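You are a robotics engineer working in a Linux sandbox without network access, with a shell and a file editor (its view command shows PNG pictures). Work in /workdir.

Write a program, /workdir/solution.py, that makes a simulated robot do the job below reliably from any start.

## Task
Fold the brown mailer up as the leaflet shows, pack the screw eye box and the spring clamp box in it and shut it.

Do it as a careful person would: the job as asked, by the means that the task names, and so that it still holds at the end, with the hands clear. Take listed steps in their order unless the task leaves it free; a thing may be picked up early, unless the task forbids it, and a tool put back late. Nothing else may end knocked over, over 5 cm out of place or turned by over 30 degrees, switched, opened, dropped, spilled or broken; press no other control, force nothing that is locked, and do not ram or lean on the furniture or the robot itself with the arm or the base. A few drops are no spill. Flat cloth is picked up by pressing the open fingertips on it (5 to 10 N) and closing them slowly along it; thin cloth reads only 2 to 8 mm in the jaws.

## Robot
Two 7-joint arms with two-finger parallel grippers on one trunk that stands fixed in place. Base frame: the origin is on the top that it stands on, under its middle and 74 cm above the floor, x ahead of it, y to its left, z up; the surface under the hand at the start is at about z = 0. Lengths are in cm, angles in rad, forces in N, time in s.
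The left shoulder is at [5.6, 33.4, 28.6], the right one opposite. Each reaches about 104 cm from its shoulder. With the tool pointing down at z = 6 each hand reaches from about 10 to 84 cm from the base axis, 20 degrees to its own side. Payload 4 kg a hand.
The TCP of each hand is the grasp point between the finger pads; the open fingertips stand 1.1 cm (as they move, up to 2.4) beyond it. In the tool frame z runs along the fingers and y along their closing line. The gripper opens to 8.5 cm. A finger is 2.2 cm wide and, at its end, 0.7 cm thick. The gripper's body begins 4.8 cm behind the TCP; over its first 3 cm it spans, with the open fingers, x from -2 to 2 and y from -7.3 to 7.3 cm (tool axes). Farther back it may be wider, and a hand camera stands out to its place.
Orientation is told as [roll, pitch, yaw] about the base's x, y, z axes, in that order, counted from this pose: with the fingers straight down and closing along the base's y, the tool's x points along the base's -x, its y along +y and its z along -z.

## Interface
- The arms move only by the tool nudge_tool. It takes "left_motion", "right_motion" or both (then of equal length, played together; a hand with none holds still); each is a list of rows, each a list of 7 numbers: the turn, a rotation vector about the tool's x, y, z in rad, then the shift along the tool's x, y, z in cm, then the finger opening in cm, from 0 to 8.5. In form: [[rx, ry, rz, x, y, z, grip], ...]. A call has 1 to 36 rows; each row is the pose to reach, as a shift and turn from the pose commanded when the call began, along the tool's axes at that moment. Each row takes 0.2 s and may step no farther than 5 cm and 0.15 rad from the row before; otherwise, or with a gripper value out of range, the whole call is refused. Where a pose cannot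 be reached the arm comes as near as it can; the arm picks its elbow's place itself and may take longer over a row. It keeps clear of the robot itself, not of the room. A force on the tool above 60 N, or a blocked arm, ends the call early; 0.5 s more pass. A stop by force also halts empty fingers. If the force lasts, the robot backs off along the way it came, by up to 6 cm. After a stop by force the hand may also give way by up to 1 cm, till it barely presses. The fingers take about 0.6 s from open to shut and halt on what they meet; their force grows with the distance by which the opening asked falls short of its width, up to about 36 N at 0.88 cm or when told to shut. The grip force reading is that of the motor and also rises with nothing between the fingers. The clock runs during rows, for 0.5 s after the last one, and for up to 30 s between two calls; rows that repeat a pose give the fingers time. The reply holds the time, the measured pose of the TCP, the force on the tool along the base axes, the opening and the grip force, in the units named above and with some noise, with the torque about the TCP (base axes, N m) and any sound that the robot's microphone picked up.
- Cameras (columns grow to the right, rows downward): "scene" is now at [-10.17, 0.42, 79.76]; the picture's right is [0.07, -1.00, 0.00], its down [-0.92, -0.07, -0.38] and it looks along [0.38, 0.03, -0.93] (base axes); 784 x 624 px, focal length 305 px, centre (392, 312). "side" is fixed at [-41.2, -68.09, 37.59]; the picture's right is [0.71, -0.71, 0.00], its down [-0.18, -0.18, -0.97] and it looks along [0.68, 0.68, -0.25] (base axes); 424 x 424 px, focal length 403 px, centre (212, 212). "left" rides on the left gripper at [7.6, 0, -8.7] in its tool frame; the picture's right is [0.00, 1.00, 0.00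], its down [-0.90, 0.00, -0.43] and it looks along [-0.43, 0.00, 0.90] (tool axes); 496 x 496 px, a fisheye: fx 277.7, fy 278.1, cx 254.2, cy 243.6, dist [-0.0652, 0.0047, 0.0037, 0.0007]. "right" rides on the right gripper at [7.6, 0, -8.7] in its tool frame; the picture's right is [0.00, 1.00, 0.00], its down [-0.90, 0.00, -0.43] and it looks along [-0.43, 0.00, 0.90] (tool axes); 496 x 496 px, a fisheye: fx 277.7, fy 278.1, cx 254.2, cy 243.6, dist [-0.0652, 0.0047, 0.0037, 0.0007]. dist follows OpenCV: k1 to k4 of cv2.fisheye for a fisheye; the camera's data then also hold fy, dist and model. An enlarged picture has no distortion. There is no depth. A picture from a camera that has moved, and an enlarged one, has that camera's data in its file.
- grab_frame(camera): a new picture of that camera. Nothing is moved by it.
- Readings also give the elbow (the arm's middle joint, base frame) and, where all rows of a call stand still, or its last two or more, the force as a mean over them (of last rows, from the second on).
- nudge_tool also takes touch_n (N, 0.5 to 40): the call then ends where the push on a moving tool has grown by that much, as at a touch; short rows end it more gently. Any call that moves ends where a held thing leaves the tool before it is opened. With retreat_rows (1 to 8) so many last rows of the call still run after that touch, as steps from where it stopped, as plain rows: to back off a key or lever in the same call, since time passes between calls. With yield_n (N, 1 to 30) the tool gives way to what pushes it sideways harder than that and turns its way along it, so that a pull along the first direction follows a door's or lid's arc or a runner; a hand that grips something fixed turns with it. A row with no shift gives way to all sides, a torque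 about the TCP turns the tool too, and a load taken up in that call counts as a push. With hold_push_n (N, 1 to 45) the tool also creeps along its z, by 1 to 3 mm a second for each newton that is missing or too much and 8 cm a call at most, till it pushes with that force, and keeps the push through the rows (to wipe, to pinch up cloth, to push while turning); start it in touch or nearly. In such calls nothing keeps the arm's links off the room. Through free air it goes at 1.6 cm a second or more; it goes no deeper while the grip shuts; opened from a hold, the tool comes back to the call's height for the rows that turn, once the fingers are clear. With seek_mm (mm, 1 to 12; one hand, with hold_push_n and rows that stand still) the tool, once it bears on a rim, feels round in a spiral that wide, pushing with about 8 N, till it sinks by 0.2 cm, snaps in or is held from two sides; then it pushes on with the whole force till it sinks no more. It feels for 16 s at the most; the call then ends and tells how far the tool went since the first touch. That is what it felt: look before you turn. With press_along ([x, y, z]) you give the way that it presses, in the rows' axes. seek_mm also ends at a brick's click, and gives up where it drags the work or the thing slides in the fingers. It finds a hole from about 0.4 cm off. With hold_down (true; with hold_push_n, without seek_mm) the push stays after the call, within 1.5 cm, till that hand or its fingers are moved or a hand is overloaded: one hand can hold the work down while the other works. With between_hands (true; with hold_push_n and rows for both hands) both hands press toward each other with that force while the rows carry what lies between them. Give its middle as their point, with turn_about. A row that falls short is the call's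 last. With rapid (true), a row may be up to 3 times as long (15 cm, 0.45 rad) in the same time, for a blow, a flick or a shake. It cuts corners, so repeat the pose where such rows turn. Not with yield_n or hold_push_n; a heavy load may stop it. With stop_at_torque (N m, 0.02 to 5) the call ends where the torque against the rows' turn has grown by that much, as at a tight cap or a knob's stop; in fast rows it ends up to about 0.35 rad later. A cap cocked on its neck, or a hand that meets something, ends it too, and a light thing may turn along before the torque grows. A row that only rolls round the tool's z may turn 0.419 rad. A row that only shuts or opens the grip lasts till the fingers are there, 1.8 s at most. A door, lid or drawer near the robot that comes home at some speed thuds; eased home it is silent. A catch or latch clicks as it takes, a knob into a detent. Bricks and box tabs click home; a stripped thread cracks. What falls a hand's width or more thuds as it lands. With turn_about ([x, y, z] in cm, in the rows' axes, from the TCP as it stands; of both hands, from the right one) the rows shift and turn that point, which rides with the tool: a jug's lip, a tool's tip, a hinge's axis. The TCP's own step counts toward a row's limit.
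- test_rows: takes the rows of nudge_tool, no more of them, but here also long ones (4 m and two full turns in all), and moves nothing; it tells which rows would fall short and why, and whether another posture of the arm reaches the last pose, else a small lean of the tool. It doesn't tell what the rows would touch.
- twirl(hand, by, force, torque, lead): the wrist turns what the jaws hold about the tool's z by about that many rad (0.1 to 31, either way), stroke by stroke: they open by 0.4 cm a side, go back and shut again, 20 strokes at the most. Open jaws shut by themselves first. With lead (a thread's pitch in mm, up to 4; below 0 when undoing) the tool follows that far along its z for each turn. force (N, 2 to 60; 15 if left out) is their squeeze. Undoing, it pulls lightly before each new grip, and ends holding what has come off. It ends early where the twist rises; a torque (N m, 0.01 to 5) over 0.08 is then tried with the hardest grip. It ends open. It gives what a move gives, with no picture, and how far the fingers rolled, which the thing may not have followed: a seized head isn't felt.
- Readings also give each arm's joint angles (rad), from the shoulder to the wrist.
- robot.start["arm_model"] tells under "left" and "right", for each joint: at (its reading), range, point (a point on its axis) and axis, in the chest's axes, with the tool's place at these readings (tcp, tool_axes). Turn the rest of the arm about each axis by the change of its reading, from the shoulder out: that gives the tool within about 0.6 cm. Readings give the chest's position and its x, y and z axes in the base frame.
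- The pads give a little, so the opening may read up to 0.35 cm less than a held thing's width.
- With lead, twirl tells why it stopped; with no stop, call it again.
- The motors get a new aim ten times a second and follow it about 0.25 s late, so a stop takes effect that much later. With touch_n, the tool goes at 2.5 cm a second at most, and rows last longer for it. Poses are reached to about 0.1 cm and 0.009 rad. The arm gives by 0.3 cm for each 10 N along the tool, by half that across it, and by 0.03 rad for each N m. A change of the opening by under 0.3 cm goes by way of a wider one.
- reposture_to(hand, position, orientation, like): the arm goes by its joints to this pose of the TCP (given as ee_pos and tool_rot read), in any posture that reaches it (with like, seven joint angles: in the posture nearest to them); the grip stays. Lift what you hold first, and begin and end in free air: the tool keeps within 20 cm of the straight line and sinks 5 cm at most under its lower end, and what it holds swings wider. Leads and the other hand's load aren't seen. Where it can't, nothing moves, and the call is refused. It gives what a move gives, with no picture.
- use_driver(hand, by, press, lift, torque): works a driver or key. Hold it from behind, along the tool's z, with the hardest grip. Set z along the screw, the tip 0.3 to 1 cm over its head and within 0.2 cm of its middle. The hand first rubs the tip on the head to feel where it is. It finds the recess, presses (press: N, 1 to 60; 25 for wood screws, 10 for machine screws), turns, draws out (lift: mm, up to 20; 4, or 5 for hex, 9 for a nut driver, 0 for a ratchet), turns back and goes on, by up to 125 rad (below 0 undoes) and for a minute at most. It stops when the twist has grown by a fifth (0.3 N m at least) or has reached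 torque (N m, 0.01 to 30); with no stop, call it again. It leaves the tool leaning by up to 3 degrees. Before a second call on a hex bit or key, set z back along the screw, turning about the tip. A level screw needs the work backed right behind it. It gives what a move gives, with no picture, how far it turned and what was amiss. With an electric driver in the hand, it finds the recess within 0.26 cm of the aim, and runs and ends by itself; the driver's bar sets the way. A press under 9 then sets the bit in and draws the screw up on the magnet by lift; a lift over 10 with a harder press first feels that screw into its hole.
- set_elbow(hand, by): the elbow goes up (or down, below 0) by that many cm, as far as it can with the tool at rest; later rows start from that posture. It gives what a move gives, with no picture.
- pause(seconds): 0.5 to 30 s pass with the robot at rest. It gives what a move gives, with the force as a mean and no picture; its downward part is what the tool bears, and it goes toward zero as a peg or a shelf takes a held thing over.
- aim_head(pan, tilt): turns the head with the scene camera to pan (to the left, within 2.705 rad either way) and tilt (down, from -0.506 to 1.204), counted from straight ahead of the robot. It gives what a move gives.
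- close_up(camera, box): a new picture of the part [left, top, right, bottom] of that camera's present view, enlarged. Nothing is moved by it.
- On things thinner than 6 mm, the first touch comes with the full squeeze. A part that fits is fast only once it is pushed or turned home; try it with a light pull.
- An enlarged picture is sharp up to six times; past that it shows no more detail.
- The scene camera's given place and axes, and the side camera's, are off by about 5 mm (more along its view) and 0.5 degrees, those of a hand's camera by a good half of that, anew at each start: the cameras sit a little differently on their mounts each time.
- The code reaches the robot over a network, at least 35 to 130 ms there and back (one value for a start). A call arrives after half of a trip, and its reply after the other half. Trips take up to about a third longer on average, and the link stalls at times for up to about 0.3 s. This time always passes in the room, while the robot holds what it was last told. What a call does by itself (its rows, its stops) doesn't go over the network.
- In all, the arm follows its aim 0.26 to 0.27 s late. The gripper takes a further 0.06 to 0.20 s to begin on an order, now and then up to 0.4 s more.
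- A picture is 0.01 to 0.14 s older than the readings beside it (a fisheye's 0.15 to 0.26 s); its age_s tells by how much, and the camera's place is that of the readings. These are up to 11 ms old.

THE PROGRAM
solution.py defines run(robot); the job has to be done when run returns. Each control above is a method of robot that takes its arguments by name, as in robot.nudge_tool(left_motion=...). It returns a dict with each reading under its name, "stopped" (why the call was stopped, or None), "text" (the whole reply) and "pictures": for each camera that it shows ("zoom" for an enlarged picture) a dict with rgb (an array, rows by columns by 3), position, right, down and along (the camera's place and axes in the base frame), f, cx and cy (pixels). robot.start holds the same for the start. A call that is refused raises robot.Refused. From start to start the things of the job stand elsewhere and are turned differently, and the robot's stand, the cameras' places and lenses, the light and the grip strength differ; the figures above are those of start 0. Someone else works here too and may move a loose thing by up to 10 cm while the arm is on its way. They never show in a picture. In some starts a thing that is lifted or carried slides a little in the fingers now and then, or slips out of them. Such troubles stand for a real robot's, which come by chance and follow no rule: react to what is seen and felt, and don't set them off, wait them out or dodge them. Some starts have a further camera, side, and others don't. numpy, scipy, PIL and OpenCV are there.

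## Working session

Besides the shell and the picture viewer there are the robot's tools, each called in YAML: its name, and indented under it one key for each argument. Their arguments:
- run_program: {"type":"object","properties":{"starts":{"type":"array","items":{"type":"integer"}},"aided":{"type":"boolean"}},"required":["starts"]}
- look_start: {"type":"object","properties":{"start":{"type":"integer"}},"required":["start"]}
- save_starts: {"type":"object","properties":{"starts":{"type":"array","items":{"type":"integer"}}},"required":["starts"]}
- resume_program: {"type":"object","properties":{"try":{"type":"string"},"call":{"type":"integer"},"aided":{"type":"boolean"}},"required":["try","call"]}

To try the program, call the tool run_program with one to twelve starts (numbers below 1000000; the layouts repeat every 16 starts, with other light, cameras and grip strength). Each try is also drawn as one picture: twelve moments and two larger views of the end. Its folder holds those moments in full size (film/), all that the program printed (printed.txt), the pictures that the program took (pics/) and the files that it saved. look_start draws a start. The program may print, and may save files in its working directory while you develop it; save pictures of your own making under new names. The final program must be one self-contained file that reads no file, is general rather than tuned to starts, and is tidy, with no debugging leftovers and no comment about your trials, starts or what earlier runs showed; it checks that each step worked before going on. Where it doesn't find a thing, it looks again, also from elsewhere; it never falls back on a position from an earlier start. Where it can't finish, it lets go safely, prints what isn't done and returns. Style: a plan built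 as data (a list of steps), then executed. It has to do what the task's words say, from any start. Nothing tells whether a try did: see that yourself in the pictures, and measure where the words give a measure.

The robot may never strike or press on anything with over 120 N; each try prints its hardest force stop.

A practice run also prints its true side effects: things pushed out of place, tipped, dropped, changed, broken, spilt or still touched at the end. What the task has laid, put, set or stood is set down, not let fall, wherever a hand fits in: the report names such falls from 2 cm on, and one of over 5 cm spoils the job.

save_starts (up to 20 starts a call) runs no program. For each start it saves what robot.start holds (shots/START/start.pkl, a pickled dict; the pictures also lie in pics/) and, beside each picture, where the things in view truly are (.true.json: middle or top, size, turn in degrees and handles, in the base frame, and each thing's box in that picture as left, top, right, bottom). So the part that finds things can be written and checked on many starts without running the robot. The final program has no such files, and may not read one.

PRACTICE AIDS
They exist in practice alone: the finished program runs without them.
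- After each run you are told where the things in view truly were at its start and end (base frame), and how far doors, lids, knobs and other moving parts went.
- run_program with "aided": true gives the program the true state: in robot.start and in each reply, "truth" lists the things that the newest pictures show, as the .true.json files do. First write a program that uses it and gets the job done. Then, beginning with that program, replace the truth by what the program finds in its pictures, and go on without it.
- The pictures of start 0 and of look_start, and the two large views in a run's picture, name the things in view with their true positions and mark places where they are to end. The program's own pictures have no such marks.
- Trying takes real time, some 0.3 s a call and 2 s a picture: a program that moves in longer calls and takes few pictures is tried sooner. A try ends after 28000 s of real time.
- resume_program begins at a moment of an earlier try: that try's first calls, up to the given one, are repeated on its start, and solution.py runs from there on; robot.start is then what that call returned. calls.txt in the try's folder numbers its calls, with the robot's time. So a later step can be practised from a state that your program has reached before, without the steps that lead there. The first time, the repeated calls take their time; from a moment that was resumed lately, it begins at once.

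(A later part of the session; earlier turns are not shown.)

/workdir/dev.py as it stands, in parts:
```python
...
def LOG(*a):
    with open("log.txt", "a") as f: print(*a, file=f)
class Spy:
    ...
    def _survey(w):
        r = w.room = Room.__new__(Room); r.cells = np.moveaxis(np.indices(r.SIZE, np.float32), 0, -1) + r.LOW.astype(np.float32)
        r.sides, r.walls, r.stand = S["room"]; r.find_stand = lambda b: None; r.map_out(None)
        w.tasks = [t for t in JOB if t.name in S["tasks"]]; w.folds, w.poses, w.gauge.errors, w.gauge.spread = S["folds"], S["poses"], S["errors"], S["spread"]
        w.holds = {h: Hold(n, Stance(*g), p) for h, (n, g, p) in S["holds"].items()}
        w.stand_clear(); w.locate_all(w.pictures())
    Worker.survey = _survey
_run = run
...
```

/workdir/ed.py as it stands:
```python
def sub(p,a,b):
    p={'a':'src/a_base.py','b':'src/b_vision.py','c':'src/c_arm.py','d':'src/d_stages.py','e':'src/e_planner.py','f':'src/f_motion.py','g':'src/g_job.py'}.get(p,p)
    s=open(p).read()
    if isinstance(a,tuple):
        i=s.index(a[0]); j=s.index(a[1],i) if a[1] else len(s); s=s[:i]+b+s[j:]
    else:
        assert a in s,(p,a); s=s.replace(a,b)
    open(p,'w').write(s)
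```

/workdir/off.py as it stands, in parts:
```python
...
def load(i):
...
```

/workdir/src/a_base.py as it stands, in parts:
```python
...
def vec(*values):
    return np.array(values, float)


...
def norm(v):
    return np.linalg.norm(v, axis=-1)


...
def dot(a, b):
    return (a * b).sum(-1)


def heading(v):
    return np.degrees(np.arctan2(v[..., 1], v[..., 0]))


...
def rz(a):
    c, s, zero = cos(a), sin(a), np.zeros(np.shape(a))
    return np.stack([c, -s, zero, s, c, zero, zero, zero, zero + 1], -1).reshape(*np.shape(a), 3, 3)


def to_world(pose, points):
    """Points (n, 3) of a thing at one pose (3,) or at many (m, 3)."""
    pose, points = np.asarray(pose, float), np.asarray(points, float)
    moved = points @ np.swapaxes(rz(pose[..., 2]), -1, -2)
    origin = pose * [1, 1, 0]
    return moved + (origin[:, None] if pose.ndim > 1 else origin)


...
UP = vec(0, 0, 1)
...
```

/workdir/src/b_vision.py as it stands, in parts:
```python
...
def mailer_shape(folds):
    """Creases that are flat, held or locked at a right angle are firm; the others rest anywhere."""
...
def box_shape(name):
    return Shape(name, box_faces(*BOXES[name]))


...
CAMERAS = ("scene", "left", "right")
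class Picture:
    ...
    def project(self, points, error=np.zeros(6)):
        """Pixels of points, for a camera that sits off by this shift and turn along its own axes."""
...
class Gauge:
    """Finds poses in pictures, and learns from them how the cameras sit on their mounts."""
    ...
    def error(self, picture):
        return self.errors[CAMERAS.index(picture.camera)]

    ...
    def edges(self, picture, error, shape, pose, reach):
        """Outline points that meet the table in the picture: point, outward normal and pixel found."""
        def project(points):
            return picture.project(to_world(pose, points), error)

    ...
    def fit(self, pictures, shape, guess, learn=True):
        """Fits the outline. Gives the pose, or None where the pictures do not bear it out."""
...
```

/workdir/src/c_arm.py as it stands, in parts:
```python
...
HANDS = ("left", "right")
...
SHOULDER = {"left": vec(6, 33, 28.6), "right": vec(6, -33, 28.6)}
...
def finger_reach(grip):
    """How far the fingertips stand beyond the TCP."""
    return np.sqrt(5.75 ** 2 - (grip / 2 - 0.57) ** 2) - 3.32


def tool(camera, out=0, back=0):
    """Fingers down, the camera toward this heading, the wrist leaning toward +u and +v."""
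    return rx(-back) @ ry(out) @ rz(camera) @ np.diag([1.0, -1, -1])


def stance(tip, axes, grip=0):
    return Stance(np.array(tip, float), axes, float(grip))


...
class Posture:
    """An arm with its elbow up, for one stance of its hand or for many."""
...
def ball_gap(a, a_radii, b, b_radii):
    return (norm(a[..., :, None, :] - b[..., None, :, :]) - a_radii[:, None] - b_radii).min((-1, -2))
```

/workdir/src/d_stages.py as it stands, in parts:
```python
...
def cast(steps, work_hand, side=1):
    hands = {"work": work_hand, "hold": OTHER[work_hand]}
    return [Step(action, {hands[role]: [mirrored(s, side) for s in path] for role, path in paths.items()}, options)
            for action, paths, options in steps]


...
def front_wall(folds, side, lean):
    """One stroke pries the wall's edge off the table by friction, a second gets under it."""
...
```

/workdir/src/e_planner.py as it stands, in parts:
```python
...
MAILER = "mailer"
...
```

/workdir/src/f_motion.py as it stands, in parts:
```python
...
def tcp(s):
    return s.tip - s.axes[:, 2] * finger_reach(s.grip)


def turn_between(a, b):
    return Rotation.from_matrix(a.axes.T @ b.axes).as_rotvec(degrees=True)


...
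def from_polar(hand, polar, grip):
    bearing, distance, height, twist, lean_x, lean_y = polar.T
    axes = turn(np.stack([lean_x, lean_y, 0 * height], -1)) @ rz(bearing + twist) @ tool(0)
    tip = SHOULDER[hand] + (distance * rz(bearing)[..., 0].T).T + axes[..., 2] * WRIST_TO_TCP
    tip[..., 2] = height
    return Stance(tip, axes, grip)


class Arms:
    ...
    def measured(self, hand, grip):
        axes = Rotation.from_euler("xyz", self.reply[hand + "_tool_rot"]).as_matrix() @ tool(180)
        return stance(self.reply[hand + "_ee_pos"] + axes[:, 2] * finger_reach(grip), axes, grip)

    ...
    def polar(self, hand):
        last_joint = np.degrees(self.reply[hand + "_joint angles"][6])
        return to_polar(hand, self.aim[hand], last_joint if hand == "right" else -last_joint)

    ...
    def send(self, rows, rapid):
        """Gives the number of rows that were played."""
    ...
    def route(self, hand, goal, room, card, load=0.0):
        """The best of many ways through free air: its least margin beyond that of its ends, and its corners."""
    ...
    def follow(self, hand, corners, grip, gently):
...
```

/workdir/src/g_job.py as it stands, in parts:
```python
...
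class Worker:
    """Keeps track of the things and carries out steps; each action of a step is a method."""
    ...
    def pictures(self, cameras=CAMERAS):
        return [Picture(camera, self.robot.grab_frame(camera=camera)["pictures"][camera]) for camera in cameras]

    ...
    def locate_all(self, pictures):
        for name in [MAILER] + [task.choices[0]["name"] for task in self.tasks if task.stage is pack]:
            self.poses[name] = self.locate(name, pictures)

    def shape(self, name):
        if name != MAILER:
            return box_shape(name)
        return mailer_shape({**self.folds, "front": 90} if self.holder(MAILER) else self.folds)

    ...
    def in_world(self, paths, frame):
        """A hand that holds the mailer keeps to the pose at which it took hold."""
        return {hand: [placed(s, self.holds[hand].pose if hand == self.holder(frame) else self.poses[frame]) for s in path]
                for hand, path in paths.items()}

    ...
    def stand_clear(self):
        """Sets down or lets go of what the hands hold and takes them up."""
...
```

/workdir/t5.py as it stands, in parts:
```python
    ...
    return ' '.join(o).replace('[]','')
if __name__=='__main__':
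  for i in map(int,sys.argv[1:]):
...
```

```bash
cd /workdir; ./lg 1 9; ./lg 2 14; ./lg 3 40 130; ./lg 10 30 130
```

```text
runs/055_start1
#36 t104 reach R[-9.7 23.2 7.1] F[0 0 -1] g0.0 L[19.1 0.4 4.1] F[0 0 1] g6.0 
#39 t104 look err[-0.2 1. -2.1] ((29), 37, 0.02)
#40 t105 move R[-9.1 24.6 0.9] F[0 0 0] g0.0 L[19.1 0.3 1.3] F[-1 0 0] g6.0 err[-0.2 1.1 -2.1] ROW=0 
#42 t108 press L[19. 0.5 0.2] F[-2 -4 22] g6.2 err[-0.2 1.1 -2.1] RWT=-0 
#43 t110 move R[-6.4 24.3 2.4] F[0 0 0] g0.0 err[-0.2 1.1 -2.1] BW=14 
 ! 44 stopped in row 21 (left hand): the force on the tool passed its limit at 60 N (the readings are from after the stop); the commanded pose is now the measured one
TROUBLE 44 crease both walls move an arm stopped short (stopped in row 21 (left hand): the force on the tool passed its limit at 60 N (the readings are from after the sto
#44 t115 move R[-5.7 3.6 6.] F[-1 0 -1] g0.0 err[-2.9 2.5 -7.1] BW=122 L=4 RLW=-10 TF=-61 
END 44 114.9 30 BW=122 FW=79 L=4 RLW=-10 TF=-61
runs/055_start2
#38 t104 move L[5.3 -7. 8.7] F[-1 0 1] g5.0 FW=79 
#38 t104 leave 
#40 t110 reach R[-9.9 23.3 6.8] F[0 1 0] g0.0 L[18.9 0.2 4.] F[0 0 1] g6.0 
#43 t110 look err[-0.2 0.1 0.] ((36), 58, (0.0))
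#44 t112 move R[-10.3 23.3 1.] F[0 1 1] g0.0 L[19. 0. 1.2] F[0 -1 0] g6.0 
#47 t117 press L[18.9 0.3 0.2] F[-2 -4 23] g6.3 ROW=-0 
#48 t119 move R[-7.3 22.9 2.5] F[-1 1 0] g0.0 BW=13 
#49 t123 move R[-3.7 1.4 4.9] F[0 0 2] g0.0 err[-0.6 -0.7 1.] BW=133 L=10 RLW=-27 TF=-34 
#50 t126 move R[-3.6 0.2 3.5] F[2 14 29] g0.0 err[-0.5 -0.5 0.] BW=146 LBE=-18 LLW=-0 L=15 RBE=-18 
#51 t129 wait err[-0.5 -0.5 0.] BW=154 FW=66 LBE=-46 L=7 RBE=-46 
 ! 52 right hand out of reach, approached as far as the arm can: row 21 (row 21: the arm would meet the other arm; short by 2.0 cm and 0.0 rad)
TROUBLE 52 crease both walls move an arm stopped short (out of reach)
#52 t134 move R[-3.3 -4.8 23.2] F[0 1 0] g0.0 err[-0.5 -0.5 0.] BW=87 RBE=-20 TF=-31 
END 52 134.1 28 BW=87 FW=66 LBE=-46 L=8 RBE=-20 RLW=-27 TF=-31
runs/055_start3
#2 t30 reach L[-17.5 2.2 4.] F[0 0 0] g4.0 R[7.2 1.7 4.] F[0 0 0] g4.0 
#4 t33 press L[-17.2 1.9 0.3] F[1 0 5] g4.1 R[7.1 2. 0.3] F[2 0 4] g4.1 
#10 t42 reach L[-13.9 1.4 4.] F[0 0 0] g4.0 R[7.3 -2.2 3.9] F[0 0 -1] g4.0 
#13 t46 press L[-13.8 1.5 0.3] F[0 -3 6] g4.1 R[7.1 -2.2 0.3] F[2 1 6] g4.1 
#19 t54 reach L[-6.9 9.6 4.1] F[0 0 0] g4.0 R[7.1 -2.2 4.1] F[0 0 0] g4.1 
#22 t59 press L[-6.9 9.5 0.3] F[1 -1 5] g4.0 R[7.1 -2.3 0.3] F[2 -1 6] g4.1 
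#28 t65 reach L[-0.3 21.7 4.2] F[0 0 0] g4.0 R[10.5 -2. 3.9] F[0 0 0] g4.0 
#31 t70 press L[-0.1 21.9 0.3] F[1 -3 6] g4.1 R[10.5 -2. 0.3] F[1 -2 5] g4.1 
#37 t77 reach L[3.6 21.7 3.8] F[0 -1 0] g4.0 R[6.9 -6.3 4.] F[1 0 0] g4.1 
#40 t81 press L[3.5 21.9 0.3] F[-2 0 6] g4.0 R[7. -6.2 0.3] F[2 0 5] g4.1 
#44 t84 drag err[-0.1 -0.2 0.1] 
#46 t92 reach L[-1.9 2.7 3.9] F[-1 0 0] g6.5 R[2.5 -10.1 4.4] F[0 0 -1] g3.6 
#49 t92 look err[0. -0.3 0.] ((317), 343, 0.01)
#50 t94 move L[-1.8 2.6 1.4] F[-2 0 0] g6.5 R[2.7 -10.2 1.] F[0 0 0] g3.6 
#52 t97 press L[-1.7 2.7 0.2] F[1 -3 33] g6.9 
#54 t100 press R[2.6 -10.1 0.3] F[0 -1 3] g3.6 
#55 t101 press R[2.5 -8.9 0.2] F[2 -12 6] g3.8 
#55 t101 find_edge R[2.5 -8.9 0.2] F[2 -12 6] g3.8 
 ! 56 stopped in row 3 (left hand): the force on the tool passed its limit at 60 N (the readings are from after the stop); the com
TROUBLE 56 raise the front wall move an arm stopped short (stopped in row 3 (left hand): the force on the tool passed its limit at
#56 t102 move R[2.4 -9.1 0.2] F[1 0 -1] g3.5 
END 56 102.2 27 
runs/055_start10
#2 t27 reach L[-0.9 0.2 7.] F[1 1 1] g7.2 
#12 t34 look err[-0.2 0.2 0.3] ((69), 91, (0.0))
#13 t39 move L[-1.7 -0.1 0.3] F[1 0 0] g7.2 
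#14 t40 move L[-1.9 0. 0.3] F[0 0 -1] g4.6 
#15 t41 move L[-1.9 -0.1 4.] F[0 0 -1] g4.6 
#15 t41 feel L[8.6 -25. 4.] F[0 0 -1] g4.6 
#15 t41 take L[-1.9 -0.1 4.] F[0 0 -1] g4.6 
#16 t47 feel L[-40.7 15.9 4.2] F[0 -1 -1] g4.6 
#16 t47 reach L[-40.7 15.9 4.2] F[0 -1 -1] g4.6 
#17 t48 move L[-40.8 15.8 0.6] F[0 0 -2] g4.6 
#17 t48 leave 
#18 t50 move L[-41.1 16. 6.] F[0 -1 -1] g6.7 
#19 t53 park 
#20 t57 reach R[-1.4 -0.2 6.8] F[0 0 1] g6.8 
#23 t57 look err[0.1 0.1 0.2] ((113), 121, (0.0))
#24 t60 move R[-1.3 -0.1 0.4] F[0 1 0] g6.9 
#25 t61 move R[-1.3 0. 0.4] F[-1 2 0] g4.2 
#26 t63 move R[-1.3 -0. 4.1] F[0 0 -1] g4.2 
#26 t63 feel R[-22.7 16. 4.1] F[0 0 -1] g4.2 
#26 t63 take R[-1.3 -0. 4.1] F[0 0 -1] g4.2 
#27 t67 feel R[-57.5 11.6 4.] F[0 1 1] g4.2 
#27 t67 reach R[-57.5 11.6 4.] F[0 1 1] g4.2 
#28 t68 move R[-57.8 11.6 0.4] F[-1 0 0] g4.2 
#28 t68 leave 
#29 t70 move R[-57.7 11.7 6.] F[0 -1 0] g6.2 
 ! 30 the right upper arm leant on something, up to 22 N
 ! 30 stopped in row 1 (right hand): the arm was blocked (upper arm on something outside); the commanded pose is now the measured 
TROUBLE 30 raise the front wall reach an arm stopped short (stopped in row 1 (right hand): the arm was blocked (upper arm on somet
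#30 t72 reach R[-57.6 11.7 6.1] F[1 1 1] g6.5 L[-3. 0.2 25.] F[1 -1 -1] g6.7 
END 30 72.5 27 
```

View /workdir/runs/055_start1/film.png

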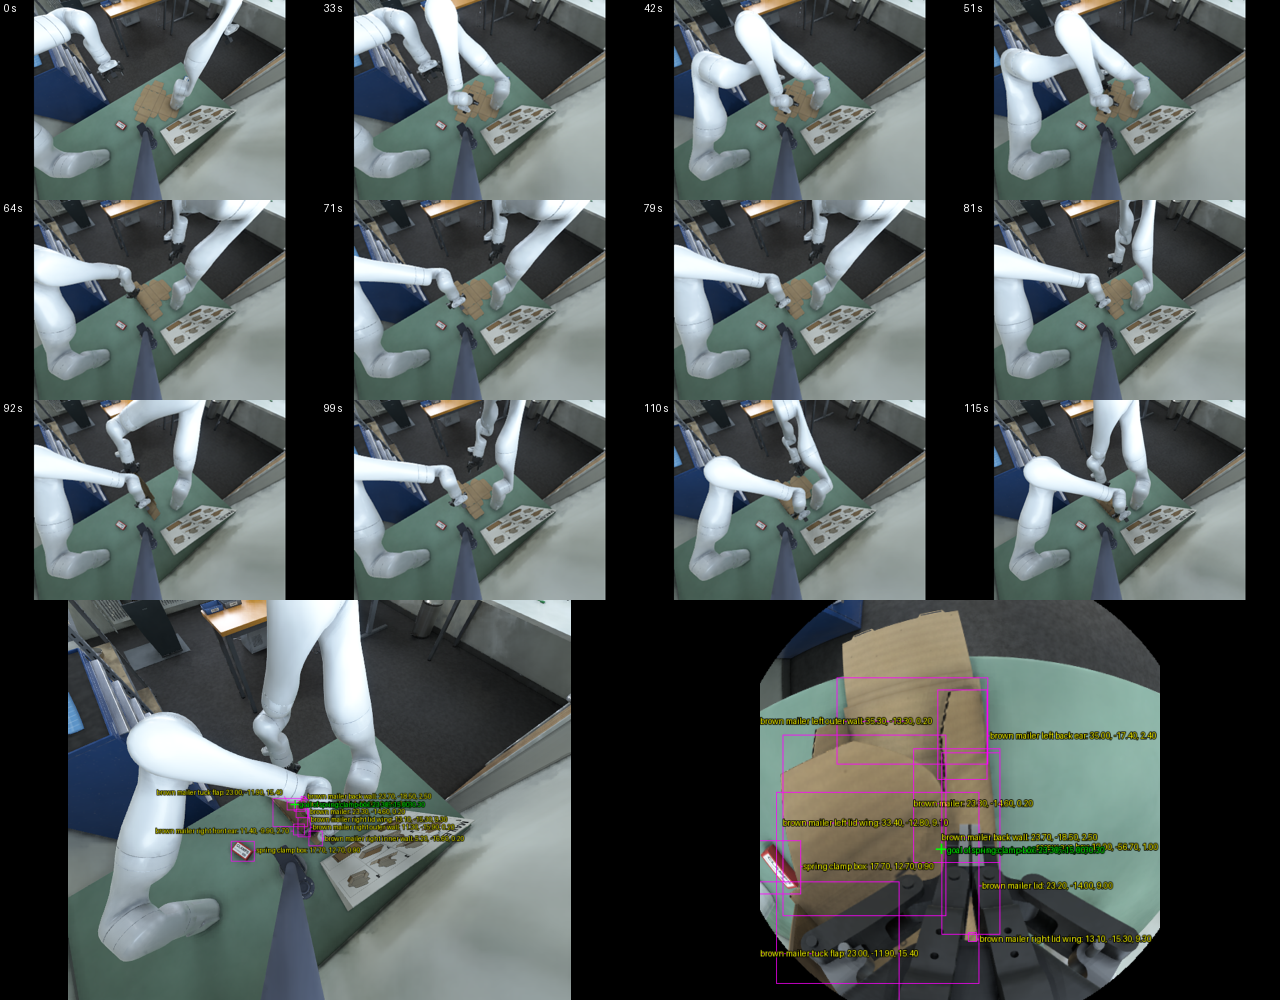

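```bash
cd /workdir && cat off.py | head -20; cat > t6.py <<'EOF'
exec(open('off.py').read())
for d in sys.argv[1:]:
    Q=np.loadtxt(d+'/q.txt'); S=pickle.load(open(sorted(glob.glob(d+'/state*.pkl'))[0],'rb')); walls=S['room'][1]
    print(d,[(n.round(2),round(o,1)) for n,o in walls]); o=[]
    for a,b in zip(Q[::2],Q[1::2]):
        P={};M={}
        for q in (a,b):
            h='left' if q[0] else 'right'; ax=Rotation.from_euler('xyz',q[4:7]).as_matrix()@tool(180); s=stance(q[1:4]+ax[:,2]*finger_reach(0),ax,0)
            P[h]=Posture(h,s,q[14:17]); M[h]=Posture(h,s)
        g=lambda X:ball_gap(X['left'].limbs,X['left'].limb_radii,X['right'].limbs,X['right'].limb_radii)
        dv=[np.sign(dot(np.cross(UP,P[h].wrist-SHOULDER[h]),P[h].limbs[6]-M[h].limbs[6]))*norm(P[h].limbs[6]-M[h].limbs[6]) for h in HANDS]
        o.append('%d:%.0f,%.0f'%(a[-1],*dv)+(' g%.1f/%.1f'%(g(P),g(M)) if g(P)<3 else '')+''.join(' w%.1f'%(of-P['right'].limbs[6]@n) for n,of in walls if of-P['right'].limbs[6]@n<12))
    print(' '.join(o))
EOF
python3 t6.py runs/055_start2 runs/055_start10 runs/055_start3
```

```text
import pickle,json,glob,time,sys
for f in sorted(glob.glob('src/*.py')): exec(compile(open(f).read(),f,'exec'))
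np.set_printoptions(precision=2,suppress=True,linewidth=200)
def load(i):
    t=pickle.load(open(f'shots/{i}/start.pkl','rb')); th={}
    for f in glob.glob(f'shots/{i}/pics/*.true.json')+glob.glob(f'shots/{(i+16)%32}/pics/*.true.json'):
        for x in json.load(open(f))['things']:
            if 'yaw' in x and 'centre' in x: th[x['name']]=vec(*x['centre'][:2],x['yaw'])
    pics=[Picture(c,t['pictures'][c]) for c in CAMERAS]; balls=[]
    for h in HANDS:
        R=Rotation.from_euler('xyz',t[h+'_tool_rot']).as_matrix()@np.diag([-1.,1,-1])
        balls+=zip(*Posture(h,Stance(vec(*t[h+'_ee_pos'])+R[:,2]*1.1,R,8.5),vec(*t[h+'_elbow'])).balls())
    return t,th,pics,Room(pics[:1],balls)
def dif(a,b,m=360): return None if a is None else np.r_[(a-b)[:2],(a[2]-b[2]+m/2)%m-m/2].round(1)
runs/055_start2 [(array([-0.02,  1.  ,  0.  ]), np.float64(95.5)), (array([-1.  , -0.02,  0.  ]), np.float64(29.8))]
1:2,-7 2:-7,-7 g0.3/6.8 6:-4,-7 g0.9/5.8 7:-4,-7 g0.5/5.7 8:-4,-7 g1.1/5.5 9:-4,-7 g1.2/5.4 10:-3,-7 g1.0/4.4 11:-2,-7 g0.8/4.2 12:-2,-7 g0.5/3.5 13:1,-7 14:5,-7 g-0.1/-0.0 15:4,-7 g0.9/0.3 16:4,-7 g1.7/0.4 17:4,1 18:-3,1 19:-3,1 20:-3,1 21:10,1 25:10,1 26:10,2 30:8,3 31:8,1 32:10,2 33:10,1 35:10,2 36:10,2 37:10,2 38:11,2 39:11,6 40:11,6 44:11,6 45:11,5 46:11,5 47:11,5 48:11,5 49:11,2 50:11,2 52:11,-0 g0.9/9.8
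runs/055_start10 [(array([0.71, 0.71, 0.  ]), np.float64(97.6)), (array([ 0.71, -0.71,  0.  ]), np.float64(46.0))]
1:-1,-1 2:6,-1 9:5,-1 13:6,-1 14:6,-1 15:6,-2 16:6,-2 17:6,-2 18:6,-2 19:1,-2 20:1,18 24:1,19 25:1,19 26:1,17 27:1,7 28:1,6 29:1,8 30:1,-3 w11.9
runs/055_start3 [(array([0.72, 0.7 , 0.  ]), np.float64(97.0)), (array([ 0.7 , -0.72,  0.  ]), np.float64(44.8))]
1:-1,-1 2:-1,-1 g2.3/2.5 3:-1,-1 4:-1,-1 5:-4,-1 9:-2,-2 10:-2,-0 g2.0/2.7 11:-2,-1 12:-2,-0 13:-2,-0 14:-4,-2 18:1,-2 19:1,9 20:1,10 21:1,9 22:1,9 23:-2,8 27:-1,8 28:-1,12 29:-1,13 30:-1,13 31:-1,12 32:-4,8 36:-3,8 37:-3,12 g2.3/3.2 38:-3,12 39:-3,12 40:-3,12 41:-4,12 45:0,12 46:0,19 50:2,19 51:2,19 52:2,19 53:2,19 54:2,19 55:2,18 56:2,17
```

```bash
cd /workdir && tail -4 runs/055_start10/q.txt | cut -c1-200; ls runs/055_start10/film shots/10/pics shots/26/pics shots/3/pics shots/19/pics | tr '\n' ' '
```

```text
1 33.8 38.18 26.75 0.002 0.003 -0.834 -0.042 -0.014 0.141 2.009 0.007 1.147 -2.126 5.37 33.48 70.48 29
0 30.93 -17.58 7.89 0.0 0.002 -1.403 1.021 0.438 0.616 2.334 -0.536 0.503 1.768 16.3 -17.9 66.66 29
1 33.79 38.18 26.75 0.002 0.003 -0.834 -0.042 -0.014 0.141 2.009 0.005 1.147 -2.126 5.37 33.48 70.48 30
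0 30.91 -17.52 7.91 0.0 -0.003 -1.396 0.415 0.407 -0.176 2.309 0.171 0.438 1.012 21.38 -26.76 67.37 30
runs/055_start10/film: 00_0s.png 01_24s.png 02_27s.png 03_30s.png 04_34s.png 05_40s.png 06_47s.png 07_53s.png 08_57s.png 09_63s.png 10_68s.png 11_73s.png  shots/10/pics: 000_left.json 000_left.png 000_left.true.json 000_right.json 000_right.png 000_right.true.json 000_scene.json 000_scene.png 000_scene.true.json 000_side.json 000_side.png 000_side.true.json  shots/19/pics: 000_left.json 000_left.png 000_left.true.json 000_right.json 000_right.png 000_right.true.json 000_scene.json 000_scene.png 000_scene.true.json 000_side.json 000_side.png 000_side.true.json  shots/26/pics: 000_left.json 000_left.png 000_left.true.json 000_right.json 000_right.png 000_right.true.json 000_scene.json 000_scene.png 000_scene.true.json 000_side.json 000_side.png 000_side.true.json  shots/3/pics: 000_left.json 000_left.png 000_left.true.json 000_right.json 000_right.png 000_right.true.json 000_scene.json 000_scene.png 000_scene.true.json 000_side.json 000_side.png 000_side.true.json 
```

View /workdir/runs/055_start10/film.png

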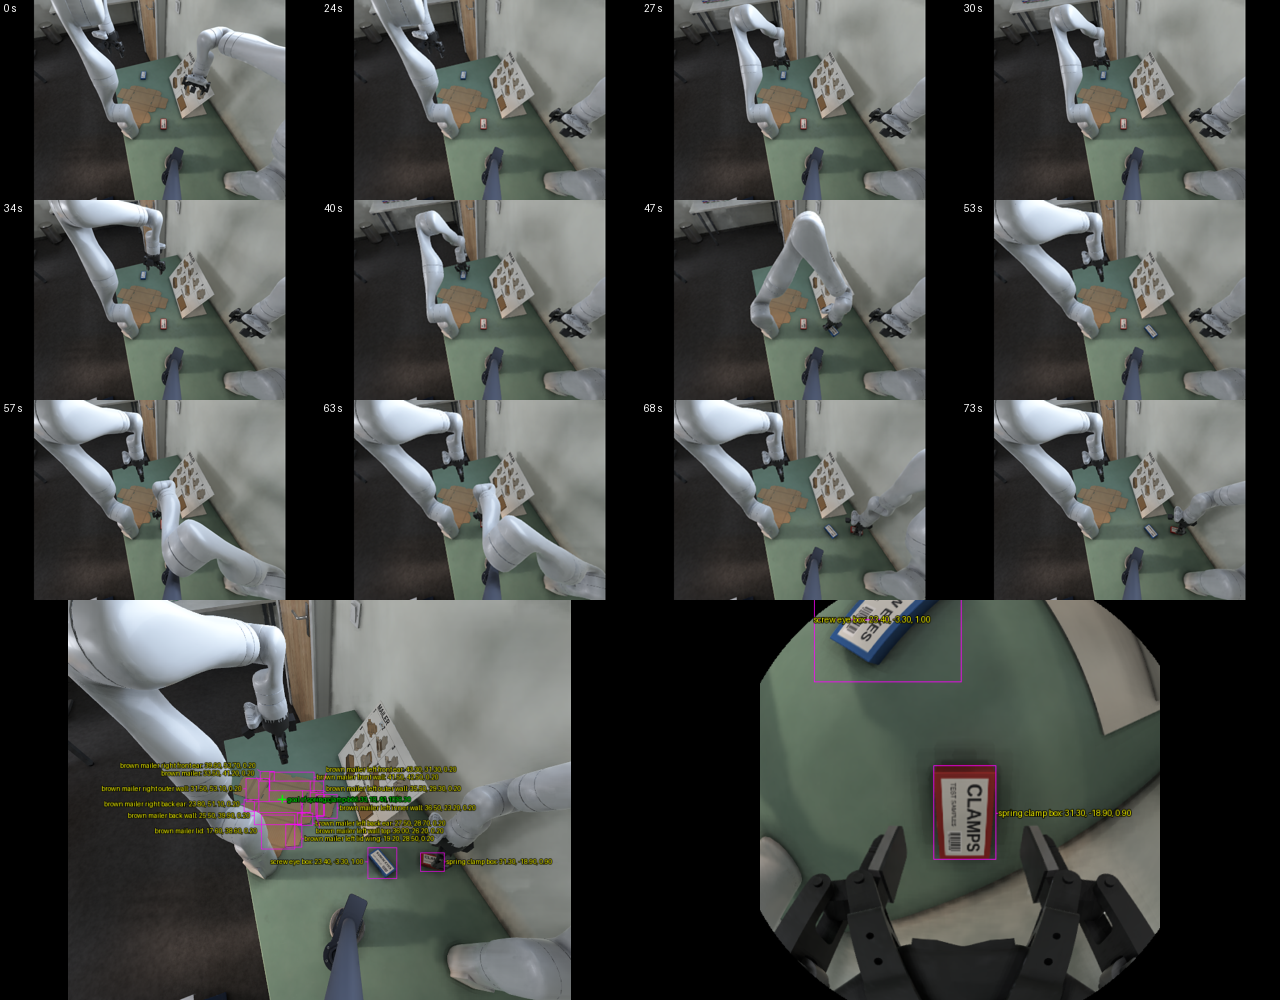

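```bash
cd /workdir && ls -la runs/055_start10/ | head -20; tail -2 runs/055_start10/calls.txt | cut -c1-900
```

```text
total 1288
drwxr-xr-x  4 agent agent    4096 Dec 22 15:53 .
drwxr-xr-x 62 agent agent    4096 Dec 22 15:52 ..
-rw-r--r--  1 agent agent     621 Jan  1  1970 calls.txt
drwxr-xr-x  2 agent agent    4096 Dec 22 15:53 film
-rw-r--r--  1 agent agent 1199339 Jan  1  1970 film.png
-rw-r--r--  1 agent agent    1753 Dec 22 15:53 log.txt
drwxr-xr-x  2 agent agent    4096 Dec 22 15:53 pics
-rw-r--r--  1 agent agent       0 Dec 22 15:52 printed.txt
-rw-r--r--  1 agent agent    3644 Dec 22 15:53 q.txt
-rw-r--r--  1 agent agent   79631 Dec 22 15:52 solution.py
-rw-r--r--  1 agent agent    4093 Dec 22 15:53 state15.pkl
-rw-r--r--  1 agent agent    4094 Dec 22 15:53 state26.pkl
29 69.7 s nudge_tool
30 72.5 s nudge_tool
```

```bash
cd /workdir && sed -i 's/cat dev.py)/cat dev.py $X)/' mk && python3 - <<'EOF'
from ed import sub
sub('dev.py',"        w.stand_clear(); w.locate_all(w.pictures())\n    Worker.survey = _survey","    def _resume(w): _survey(w); w.stand_clear(); w.locate_all(w.pictures())\n    Worker.survey = _resume")
EOF
cat > /tmp/x1.py <<'EOF'
def _work(w):
    _survey(w); w.holds={}; A=w.arms; r=w.robot
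    def show(tag):
        for h in ('right',):
            e=vec(*A.reply[h+'_elbow']); M=Posture(h,A.aim[h]); LOG(tag,r.clock,A.aim[h].tip,e,round(np.sign(dot(np.cross(UP,M.wrist-SHOULDER[h]),e-M.limbs[6]))*norm(e-M.limbs[6]),1),vec(*A.reply[h+'_joint angles']))
    st=cast(front_wall({},-1,6).steps,'right',-1)[0]
    goal=w.in_world(st.paths,MAILER)['right'][0]
    card = cKDTree(to_world(w.poses[MAILER], w.shape(MAILER).cloud))
    m,c=A.route('right',goal,w.room,card); LOG(m,c); show('start')
    plain=A.send; got=[]
    A.send=lambda rows,rapid:(got.extend(rows),len(rows))[1]
    A.follow('right',c,goal.grip,False); A.send=plain
    aim=A.aim['right']
    rows=[[*np.radians(turn_between(aim, row['right'])).tolist(), *((tcp(row['right']) - tcp(aim)) @ aim.axes).tolist(),6.] for row in got]
    LOG(len(rows)); LOG(r.test_rows(right_motion=rows)['text'])
    for i in range(0,len(got),2):
        A.send(got[i:i+2],True); show(i)
    A.reply=r.set_elbow(hand='right',by=20); show('up'); LOG(A.reply['text'][:300])
    A.reply=r.set_elbow(hand='right',by=20); show('up')
    raise KeyboardInterrupt
Worker.work=_work
EOF
X=/tmp/x1.py ./mk 9 0 runs/055_start10/state26.pkl
```

```text
15:59:03
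```

resume_program:
  try: "055_start10"
  call: 29

```text
start 10: the program ran to its end; ended at 82 s after 9 calls; force stops 0; side effects: none; picture: runs/056_start10/film.png
truly, at the start (base frame, cm): brown mailer middle [33.5, 41.2, 0.2], turned 99.0 degrees; screw eye box middle [55.4, 52.7, 1.0], turned -155.0 degrees; brown mailer inside top [33.1, 41.1, 0.3], turned 99.0 degrees; spring clamp box middle [20.1, 15.7, 0.9], turned -155.0 degrees; leaflet middle [52.5, 10.1, 13.3], turned -143.0 degrees; brown mailer left inner wall middle [36.5, 23.2, 0.2], turned to 0.0 degrees (shut 90.0, open 0.0); brown mailer left wall top middle [36.0, 26.2, 0.2], turned to 0.0 degrees (shut 90.0, open 0.0); brown mailer right front ear middle [39.6, 53.7, 0.2], turned to -0.0 degrees (shut 90.0, open 0.0); brown mailer right wall top middle [31.0, 56.2, 0.2], turned to 0.0 degrees (shut 90.0, open 0.0); brown mailer right inner wall middle [30.5, 59.2, 0.2], turned to 0.0 degrees (shut 90.0, open 0.0); brown mailer right outer wall middle [31.5, 53.1, 0.2], turned to -0.0 degrees (shut 90.0, open 0.0); brown mailer left outer wall middle [35.5, 29.3, 0.2], turned to -0.0 degrees (shut 90.0, open 0.0); brown mailer left back ear middle [27.5, 28.7, 0.2], turned to 0.0 degrees (shut 90.0, open 0.0); brown mailer front wall middle [41.5, 42.5, 0.2], turned to 0.0 degrees (shut 90.0, open 0.0); brown mailer right back ear middle [23.8, 51.1, 0.2], turned to 0.0 degrees (shut 90.0, open 0.0); brown mailer left front ear middle [43.3, 31.3, 0.2], turned to -0.0 degrees (shut 90.0, open 0.0)
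truly, at the end (base frame, cm): brown mailer middle [32.9, 43.6, 0.2], turned 104.0 degrees; screw eye box middle [23.4, -3.3, 1.0], turned -120.0 degrees; brown mailer inside top [32.5, 43.5, 0.3], turned 104.0 degrees; spring clamp box middle [31.3, -18.9, 0.9], turned -80.0 degrees; brown mailer left back ear middle [27.8, 30.6, 0.2], turned to 0.0 degrees (shut 90.0, open 0.0); brown mailer left outer wall middle [35.8, 31.8, 0.2], turned to 0.0 degrees (shut 90.0, open 0.0); brown mailer left wall top middle [36.5, 28.9, 0.2], turned to -0.0 degrees (shut 90.0, open 0.0); brown mailer left inner wall middle [37.3, 25.9, 0.2], turned to -0.0 degrees (shut 90.0, open 0.0); brown mailer left lid wing middle [19.6, 29.8, 0.2], turned to 0.0 degrees (shut 90.0, open 0.0); brown mailer left front ear middle [43.4, 34.5, 0.2], turned to 0.0 degrees (shut 90.0, open 0.0); brown mailer back wall middle [24.9, 41.6, 0.2], turned to -0.0 degrees (shut 90.0, open 0.0); brown mailer lid middle [17.2, 39.7, 0.2], turned to -0.0 degrees (shut 90.0, open 0.0); brown mailer front wall middle [40.8, 45.6, 0.2], turned to 0.0 degrees (shut 90.0, open 0.0); brown mailer tuck flap middle [9.8, 37.9, 0.2], turned to 0.0 degrees (shut 90.0, open 0.0); brown mailer right back ear middle [22.4, 52.7, 0.2], turned to 0.0 degrees (shut 90.0, open 0.0); brown mailer right outer wall middle [30.0, 55.3, 0.2], turned to -0.0 degrees (shut 90.0, open 0.0)
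truly, parts that move: brown mailer left inner wall turns from 90 (shut) to 0 (open) degrees: 0 at the start, 0 to 0 on the way, -0 at the end; brown mailer left wall top turns from 90 (shut) to 0 (open) degrees: 0 at the start, 0 to 0 on the way, -0 at the end; brown mailer right front ear turns from 90 (shut) to 0 (open) degrees: -0 at the start, -0 to -0 on the way, -0 at the end; brown mailer right wall top turns from 90 (shut) to 0 (open) degrees: 0 at the start, 0 to 0 on the way, 0 at the end; brown mailer right inner wall turns from 90 (shut) to 0 (open) degrees: 0 at the start, 0 to 0 on the way, 0 at the end; brown mailer right outer wall turns from 90 (shut) to 0 (open) degrees: -0 at the start, -0 to -0 on the way, -0 at the end; brown mailer left outer wall turns from 90 (shut) to 0 (open) degrees: -0 at the start, -0 to -0 on the way, 0 at the end; brown mailer left back ear turns from 90 (shut) to 0 (open) degrees: 0 at the start, 0 to 0 on the way, 0 at the end
Stopped, as an arm stopped short (out of reach).
Stopped, as an arm stopped short (out of reach).
Not done: raise the front wall; raise the back wall; crease both walls; fold in the right ears; fold in the left ears; roll in the right wall; roll in the left wall; pack the screw eye box; pack the spring clamp box; fold the flap; shut the lid
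```

```bash
cd /workdir && ./lg 10 50 300
```

```text
runs/056_start10
-2.3004863618011466 [[31.56 29.29 6.03 68.05 0.11 0.02]
 [31.56 29.29 6.03 68.05 0.11 0.02]
 [50.69 27. 5.02 -41.12 3.02 0.51]
 [69.81 73.07 5. -150.3 5.92 0.99]
 [69.81 73.07 4. -150.3 5.92 0.99]]
start 69.7 [30.95 -17.61 6.03] [16.27 -17.99 66.4] 7.5 [1.02 0.44 0.62 2.33 -0.54 0.5 1.77]
16
right hand would fall short: row 13, 14, 15, 16 (row 13: the arm would meet the other arm; short by 0.9 cm and 0.035 rad; no clear posture reaches the last pose from here; it does with the tool turned by [0.524, 0.087, 0.0] rad about the base axes)
0 72.2 [28.4 -14.88 5.7] [12.48 -13.55 65.45] 11.6 [1.28 0.5 0.82 2.36 -0.75 0.55 1.35]
2 73.2 [25.68 -12.5 5.36] [6.05 -7.16 61.89] 19.4 [1.6 0.65 1.19 2.4 -1.03 0.75 1.06]
4 74.2 [22.83 -10.48 5.02] [-0.93 -0.38 54.36] 29.5 [1.82 0.9 1.49 2.43 -1.18 1.06 0.65]
6 76.4 [27.49 0.75 5.01] [-1.57 4.28 47.33] 32.6 [1.8 1.1 1.48 2.08 -1.25 1.3 -0.01]
8 77.7 [30.42 12.85 5.01] [0.1 6.56 41.69] 31.1 [1.74 1.23 1.47 1.66 -1.31 1.45 -0.73]
10 79.2 [31.51 25.6 5.] [4.15 7.76 37.88] 24.4 [1.64 1.33 1.47 1.17 -1.4 1.55 -1.49]
 ! 8 right hand out of reach, approached as far as the arm can: row 1 (row 1: the arm would meet the other arm; short by 0.9 cm and 0.035 rad)
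 ! 9 right hand out of reach, approached as far as the arm can: row 1 (row 1: the arm would meet the other arm; short by 0.5 cm and 0.0 rad)
END 9 81.8 2 
```

```bash
cd /workdir && cat > /tmp/x1.py <<'EOF'
def _work(w):
    _survey(w); w.holds={}; A=w.arms; r=w.robot
    def show(tag,h):
        e=vec(*A.reply[h+'_elbow']); m=A.measured(h,A.aim[h].grip); M=Posture(h,m); LOG(tag,r.clock,m.tip-A.aim[h].tip,e,round(np.sign(dot(np.cross(UP,M.wrist-SHOULDER[h]),e-M.limbs[6]))*norm(e-M.limbs[6]),1),vec(*A.reply[h+'_joint angles']))
    def repo(h,polar):
        s=from_polar(h,vec(*polar),A.aim[h].grip); P=Posture(h,s); e=P.limbs[6]; sg=1 if h=='right' else -1
        b=heading(P.wrist-SHOULDER[h]); pitch=lambda v:np.degrees(np.arctan2(v@rz(b)[:,0],v[2]))
        j2=pitch(e-SHOULDER[h]); f=pitch(P.wrist-e)%360; t=pitch(s.axes[:,2])%360
        like=np.radians([sg*b,j2,0,f-j2,0,t-f,sg*P.last_joint]); LOG('like',like)
        A.reply=r.reposture_to(hand=h,position=tcp(s).tolist(),orientation=Rotation.from_matrix(s.axes@tool(180).T).as_euler('xyz').tolist(),like=like.tolist()); A.aim[h]=s; show('repo',h)
    A.reply=r.set_elbow(hand='right',by=20); show('up','right'); LOG([l for l in A.reply['text'].split('\n') if not l.startswith(('left_','right_','chest'))])
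    A.reply=r.set_elbow(hand='right',by=20); show('up','right')
    repo('left',(60,30,25,100,0,0));  LOG([l for l in A.reply['text'].split('\n') if not l.startswith(('left_','right_','chest'))])
    repo('right',(50,27,14,-41,0,0))
    repo('right',(60,45,14,-120,15,10))
    repo('right',(60,45,14,-120,15,10))
    repo('right',(60,25,6,0,15,-20))
    repo('right',(60,25,6,0,-15,20))
    repo('left',(30,30,10,-100,0,30))
    for i in range(3):
        A.follow('right',np.array([A.polar('right'),(60,30,8,[120,0,-120][i],0,0)]),4,False); show('follow','right')
        A.reply=r.set_elbow(hand='right',by=30); show('up','right')
    raise KeyboardInterrupt
Worker.work=_work
EOF
X=/tmp/x1.py ./mk 9 0 runs/055_start10/state26.pkl
```

```text
16:00:35
```

resume_program:
  try: "055_start10"
  call: 29

```text
start 10: the program ran to its end; ended at 122 s after 15 calls; force stops 0; side effects: none; picture: runs/057_start10/film.png
truly, at the start (base frame, cm): brown mailer middle [33.5, 41.2, 0.2], turned 99.0 degrees; screw eye box middle [55.4, 52.7, 1.0], turned -155.0 degrees; brown mailer inside top [33.1, 41.1, 0.3], turned 99.0 degrees; spring clamp box middle [20.1, 15.7, 0.9], turned -155.0 degrees; leaflet middle [52.5, 10.1, 13.3], turned -143.0 degrees; brown mailer left inner wall middle [36.5, 23.2, 0.2], turned to 0.0 degrees (shut 90.0, open 0.0); brown mailer left wall top middle [36.0, 26.2, 0.2], turned to 0.0 degrees (shut 90.0, open 0.0); brown mailer right front ear middle [39.6, 53.7, 0.2], turned to -0.0 degrees (shut 90.0, open 0.0); brown mailer right wall top middle [31.0, 56.2, 0.2], turned to 0.0 degrees (shut 90.0, open 0.0); brown mailer right inner wall middle [30.5, 59.2, 0.2], turned to 0.0 degrees (shut 90.0, open 0.0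); brown mailer right outer wall middle [31.5, 53.1, 0.2], turned to -0.0 degrees (shut 90.0, open 0.0); brown mailer left outer wall middle [35.5, 29.3, 0.2], turned to -0.0 degrees (shut 90.0, open 0.0); brown mailer left back ear middle [27.5, 28.7, 0.2], turned to 0.0 degrees (shut 90.0, open 0.0); brown mailer front wall middle [41.5, 42.5, 0.2], turned to 0.0 degrees (shut 90.0, open 0.0); brown mailer right back ear middle [23.8, 51.1, 0.2], turned to 0.0 degrees (shut 90.0, open 0.0); brown mailer left front ear middle [43.3, 31.3, 0.2], turned to -0.0 degrees (shut 90.0, open 0.0)
truly, at the end (base frame, cm): brown mailer middle [33.5, 41.2, 0.2], turned 99.0 degrees; screw eye box middle [23.4, -3.3, 1.0], turned -120.0 degrees; brown mailer inside top [33.1, 41.1, 0.3], turned 99.0 degrees; spring clamp box middle [31.3, -18.9, 0.9], turned -80.0 degrees; brown mailer right lid wing middle [15.8, 48.6, 0.2], turned to 0.0 degrees (shut 90.0, open 0.0); brown mailer right back ear middle [23.8, 51.1, 0.2], turned to 0.0 degrees (shut 90.0, open 0.0); brown mailer lid middle [17.6, 38.6, 0.2], turned to -0.0 degrees (shut 90.0, open 0.0); brown mailer back wall middle [25.5, 39.9, 0.2], turned to -0.0 degrees (shut 90.0, open 0.0); brown mailer tuck flap middle [10.1, 37.3, 0.2], turned to -0.0 degrees (shut 90.0, open 0.0); brown mailer right outer wall middle [31.5, 53.1, 0.2], turned to -0.0 degrees (shut 90.0, open 0.0); brown mailer right wall top middle [31.0, 56.2, 0.2], turned to 0.0 degrees (shut 90.0, open 0.0); brown mailer right inner wall middle [30.5, 59.2, 0.2], turned to 0.0 degrees (shut 90.0, open 0.0); brown mailer left lid wing middle [19.2, 28.5, 0.2], turned to 0.0 degrees (shut 90.0, open 0.0); brown mailer left back ear middle [27.5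, 28.7, 0.2], turned to 0.0 degrees (shut 90.0, open 0.0); brown mailer right front ear middle [39.6, 53.7, 0.2], turned to -0.0 degrees (shut 90.0, open 0.0); brown mailer front wall middle [41.5, 42.5, 0.2], turned to 0.0 degrees (shut 90.0, open 0.0)
truly, parts that move: brown mailer left inner wall turns from 90 (shut) to 0 (open) degrees: 0 at the start, 0 to 0 on the way, 0 at the end; brown mailer left wall top turns from 90 (shut) to 0 (open) degrees: 0 at the start, 0 to 0 on the way, 0 at the end; brown mailer right front ear turns from 90 (shut) to 0 (open) degrees: -0 at the start, -0 to -0 on the way, -0 at the end; brown mailer right wall top turns from 90 (shut) to 0 (open) degrees: 0 at the start, 0 to 0 on the way, 0 at the end; brown mailer right inner wall turns from 90 (shut) to 0 (open) degrees: 0 at the start, 0 to 0 on the way, 0 at the end; brown mailer right outer wall turns from 90 (shut) to 0 (open) degrees: -0 at the start, -0 to -0 on the way, -0 at the end; brown mailer left outer wall turns from 90 (shut) to 0 (open) degrees: -0 at the start, -0 to -0 on the way, -0 at the end; brown mailer left back ear turns from 90 (shut) to 0 (open) degrees: 0 at the start, 0 to 0 on the way, 0 at the end
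```

```bash
cd /workdir && ./lg 10 50 300
```

```text
runs/057_start10
up 72.3 [0.02 0.01 -0.03] [17.23 -20. 67.] 5.2 [0.89 0.41 0.44 2.33 -0.39 0.47 1.61]
['clock: 72.3', 'right hand out of reach, approached as far as the arm can: row 1', 'head pan, tilt: [0.456, 0.979]']
up 73.2 [0.01 0.01 -0.03] [17.23 -20. 67.] 5.2 [0.89 0.41 0.44 2.33 -0.39 0.47 1.61]
like [-1.05 0.03 0. 1.96 0. 1.15 -1.75]
repo 76.3 [-0.04 -0.01 -0.01] [6.13 34.85 70.75] 0.8 [-1.01 0.03 0.04 1.96 -0. 1.15 -1.73]
['clock: 76.3', 'head pan, tilt: [0.456, 0.979]']
like [0.87 0.14 0. 2.27 0. 0.73 -0.72]
repo 83.8 [-0. 0.02 -0.02] [10.32 -28.61 69.99] -0.5 [0.89 0.14 0.03 2.27 -0.02 0.73 -0.69]
like [1.04 0.51 0. 1.75 0. 0.74 -2.17]
repo 88.1 [0.02 -0.01 -0.01] [19.76 -17.07 64.99] -3.8 [0.89 0.53 -0.21 1.75 -0.25 0.74 -1.94]
like [1.04 0.51 0. 1.75 0. 0.74 -2.17]
repo 88.9 [-0. -0.02 -0.03] [19.76 -17.07 64.99] -3.8 [0.89 0.52 -0.22 1.75 -0.25 0.74 -1.94]
like [1.06 0.45 0. 2.5 0. -0.21 0.]
repo 96.1 [0.03 0.02 -0.07] [12.31 -15.65 66.26] 3.1 [1.25 0.45 0.26 2.51 -0.22 -0.21 0.23]
like [1.04 0.46 0. 2.46 0. 0.63 -0.01]
repo 99.3 [0. -0.06 0.02] [18.15 -18.88 66.48] -3.2 [0.91 0.47 -0.16 2.45 -0.17 0.64 0.14]
like [-0.51 0.43 0. 2.28 0. 0.9 1.79]
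repo 109.7 [0.03 0.03 -0.02] [21.97 40.35 66.75] -1.4 [-0.4 0.43 0.14 2.28 0.26 0.91 1.56]
follow 112.6 [-0.07 0.01 0.08] [21.11 -24.9 67.17] -9.2 [0.53 0.42 -0.67 2.25 0.46 0.61 1.61]
up 113.8 [-0.1 0.03 0.04] [18.72 -23.98 67.59] -6.7 [0.66 0.38 -0.5 2.26 0.34 0.57 1.73]
follow 116.3 [0.07 -0.02 -0.06] [11.22 -19.63 68.] 2.2 [1.24 0.34 0.25 2.28 -0.16 0.53 0.18]
up 117.2 [0.08 -0.03 -0.07] [10.98 -19.77 68.19] 2.3 [1.24 0.34 0.25 2.28 -0.16 0.53 0.18]
follow 119.8 [0.03 0.02 0.] [4.4 -14.8 66.4] 10.8 [1.7 0.43 0.87 2.29 -0.57 0.65 -1.45]
up 121.6 [0.03 0. -0.01] [9.77 -18.68 68.04] 4.0 [1.35 0.35 0.4 2.28 -0.27 0.56 -1.79]
END 15 121.6 2 
```

```bash
cd /workdir; ls runs/055_start1/pics | tr '\n' ' '; cat runs/055_start1/pics/038_left.json | head -c 600; cat > vw.py <<'EOF'
# python3 vw.py RUN CALL : overlay of the look that ended at this call
exec(open('off.py').read())
def pics_at(d,n):
    P=[]
    for k,c in zip((n-2,n-1,n),CAMERAS):
        j=json.load(open(f'{d}/pics/{k:03d}_{c}.json')); j['rgb']=cv2.imread(f'{d}/pics/{k:03d}_{c}.png')[...,::-1]; P.append(Picture(c,j))
    return P
def draw(P,g,shape,pose,out='v/o.png',masks=False):
    T=[]
    for p in P:
        im=np.ascontiguousarray(p.data['rgb'][...,::-1]); e=g.error(p); c=p.project(to_world(pose,np.zeros((1,3))),e)[0]
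        if masks: im=im.copy(); im[p.masks['table']]=(0,160,0); im[p.masks[shape.colour]]=(0,140,255)
        k,o=(1,vec(0,0)) if p.camera!='scene' else (2.5,c-99)
        im=cv2.warpAffine(im,np.array([[k,0,-k*o[0]],[0,k,-k*o[1]]]),(496,496))
        for q in shape.outlines: cv2.polylines(im,[np.rint((p.project(to_world(pose,q),e)-o)*k).astype(np.int32)],True,(255,255,0),1)
        for s in g.edges(p,e,shape,pose,0.6)[2]: cv2.circle(im,tuple(np.rint((s-o)*k).astype(int).tolist()),2,(0,0,255),-1)
        T.append(im)
    cv2.imwrite(out,np.hstack(T)); return np.hstack(T)
if __name__=='__main__':
    d='runs/'+sys.argv[1]; n=int(sys.argv[2]); L=pickle.load(open(f'{d}/look{n}.pkl','rb')); g=Gauge(); g.errors,g.spread=L['errors'],L['spread']
    P=pics_at(d,n); sh=mailer_shape(L['folds']) if L['name']==MAILER else box_shape(L['name'])
    pose=g.fit(P,sh,L['last'],False); print(L['last'],L['true'],pose,g.quality); draw(P,g,sh,L['true'] if pose is None else pose,masks=len(sys.argv)>3)
EOF
cat > /tmp/a.py <<'EOF'
exec(open('vw.py').read().split("if __name__")[0])
d='runs/055_start1'; S=pickle.load(open(sorted(glob.glob(d+'/state*.pkl'))[-1],'rb')); g=Gauge(); g.errors,g.spread=S['errors'],S['spread']
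P=pics_at(d,39); sh=mailer_shape(S['folds']); p=S['poses'][MAILER]; print(p,g.fit(P,sh,p,False),g.quality)
cv2.imwrite('v/o.png',np.vstack([draw(P,g,sh,p),draw(P,g,sh,p,masks=True)]))
EOF
python3 /tmp/a.py
```

```text
000_left.json 000_left.png 000_right.json 000_right.png 000_scene.json 000_scene.png 000_side.json 000_side.png 004_scene.json 004_scene.png 005_left.json 005_left.png 006_right.json 006_right.png 026_scene.json 026_scene.png 027_left.json 027_left.png 028_right.json 028_right.png 032_scene.json 032_scene.png 033_left.json 033_left.png 034_right.json 034_right.png 047_scene.json 047_scene.png 048_left.json 048_left.png 049_right.json 049_right.png cat: runs/055_start1/pics/038_left.json: No such file or directory
Traceback (most recent call last):
  File "/tmp/a.py", line 3, in <module>
    P=pics_at(d,39); sh=mailer_shape(S['folds']); p=S['poses'][MAILER]; print(p,g.fit(P,sh,p,False),g.quality)
  File "<string>", line 6, in pics_at
FileNotFoundError: [Errno 2] No such file or directory: 'runs/055_start1/pics/037_scene.json'
```

```bash
cd /workdir && python3 - <<'EOF'
from ed import sub
sub('vw.py',"""    for k,c in zip((n-2,n-1,n),CAMERAS):
        j=json.load(open(f'{d}/pics/{k:03d}_{c}.json')); j['rgb']=cv2.imread(f'{d}/pics/{k:03d}_{c}.png')""","""    for c in CAMERAS:
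        f=[x for x in sorted(glob.glob(f'{d}/pics/*_{c}.png')) if n==0 or '/000_' not in x][max(n-1,0)]
        j=json.load(open(f[:-3]+'json')); j['rgb']=cv2.imread(f)""")
sub('vw.py',"P=pics_at(d,n); sh","P=pics_at(d,L['k']); sh")
EOF
sed -i 's/pics_at(d,39)/pics_at(d,4)/' /tmp/a.py; python3 /tmp/a.py
```

```text
[ 26.29 -16.01 181.18] [ 26.42 -16.77 178.92] (np.int64(29), 37, np.float32(0.029503105))
```

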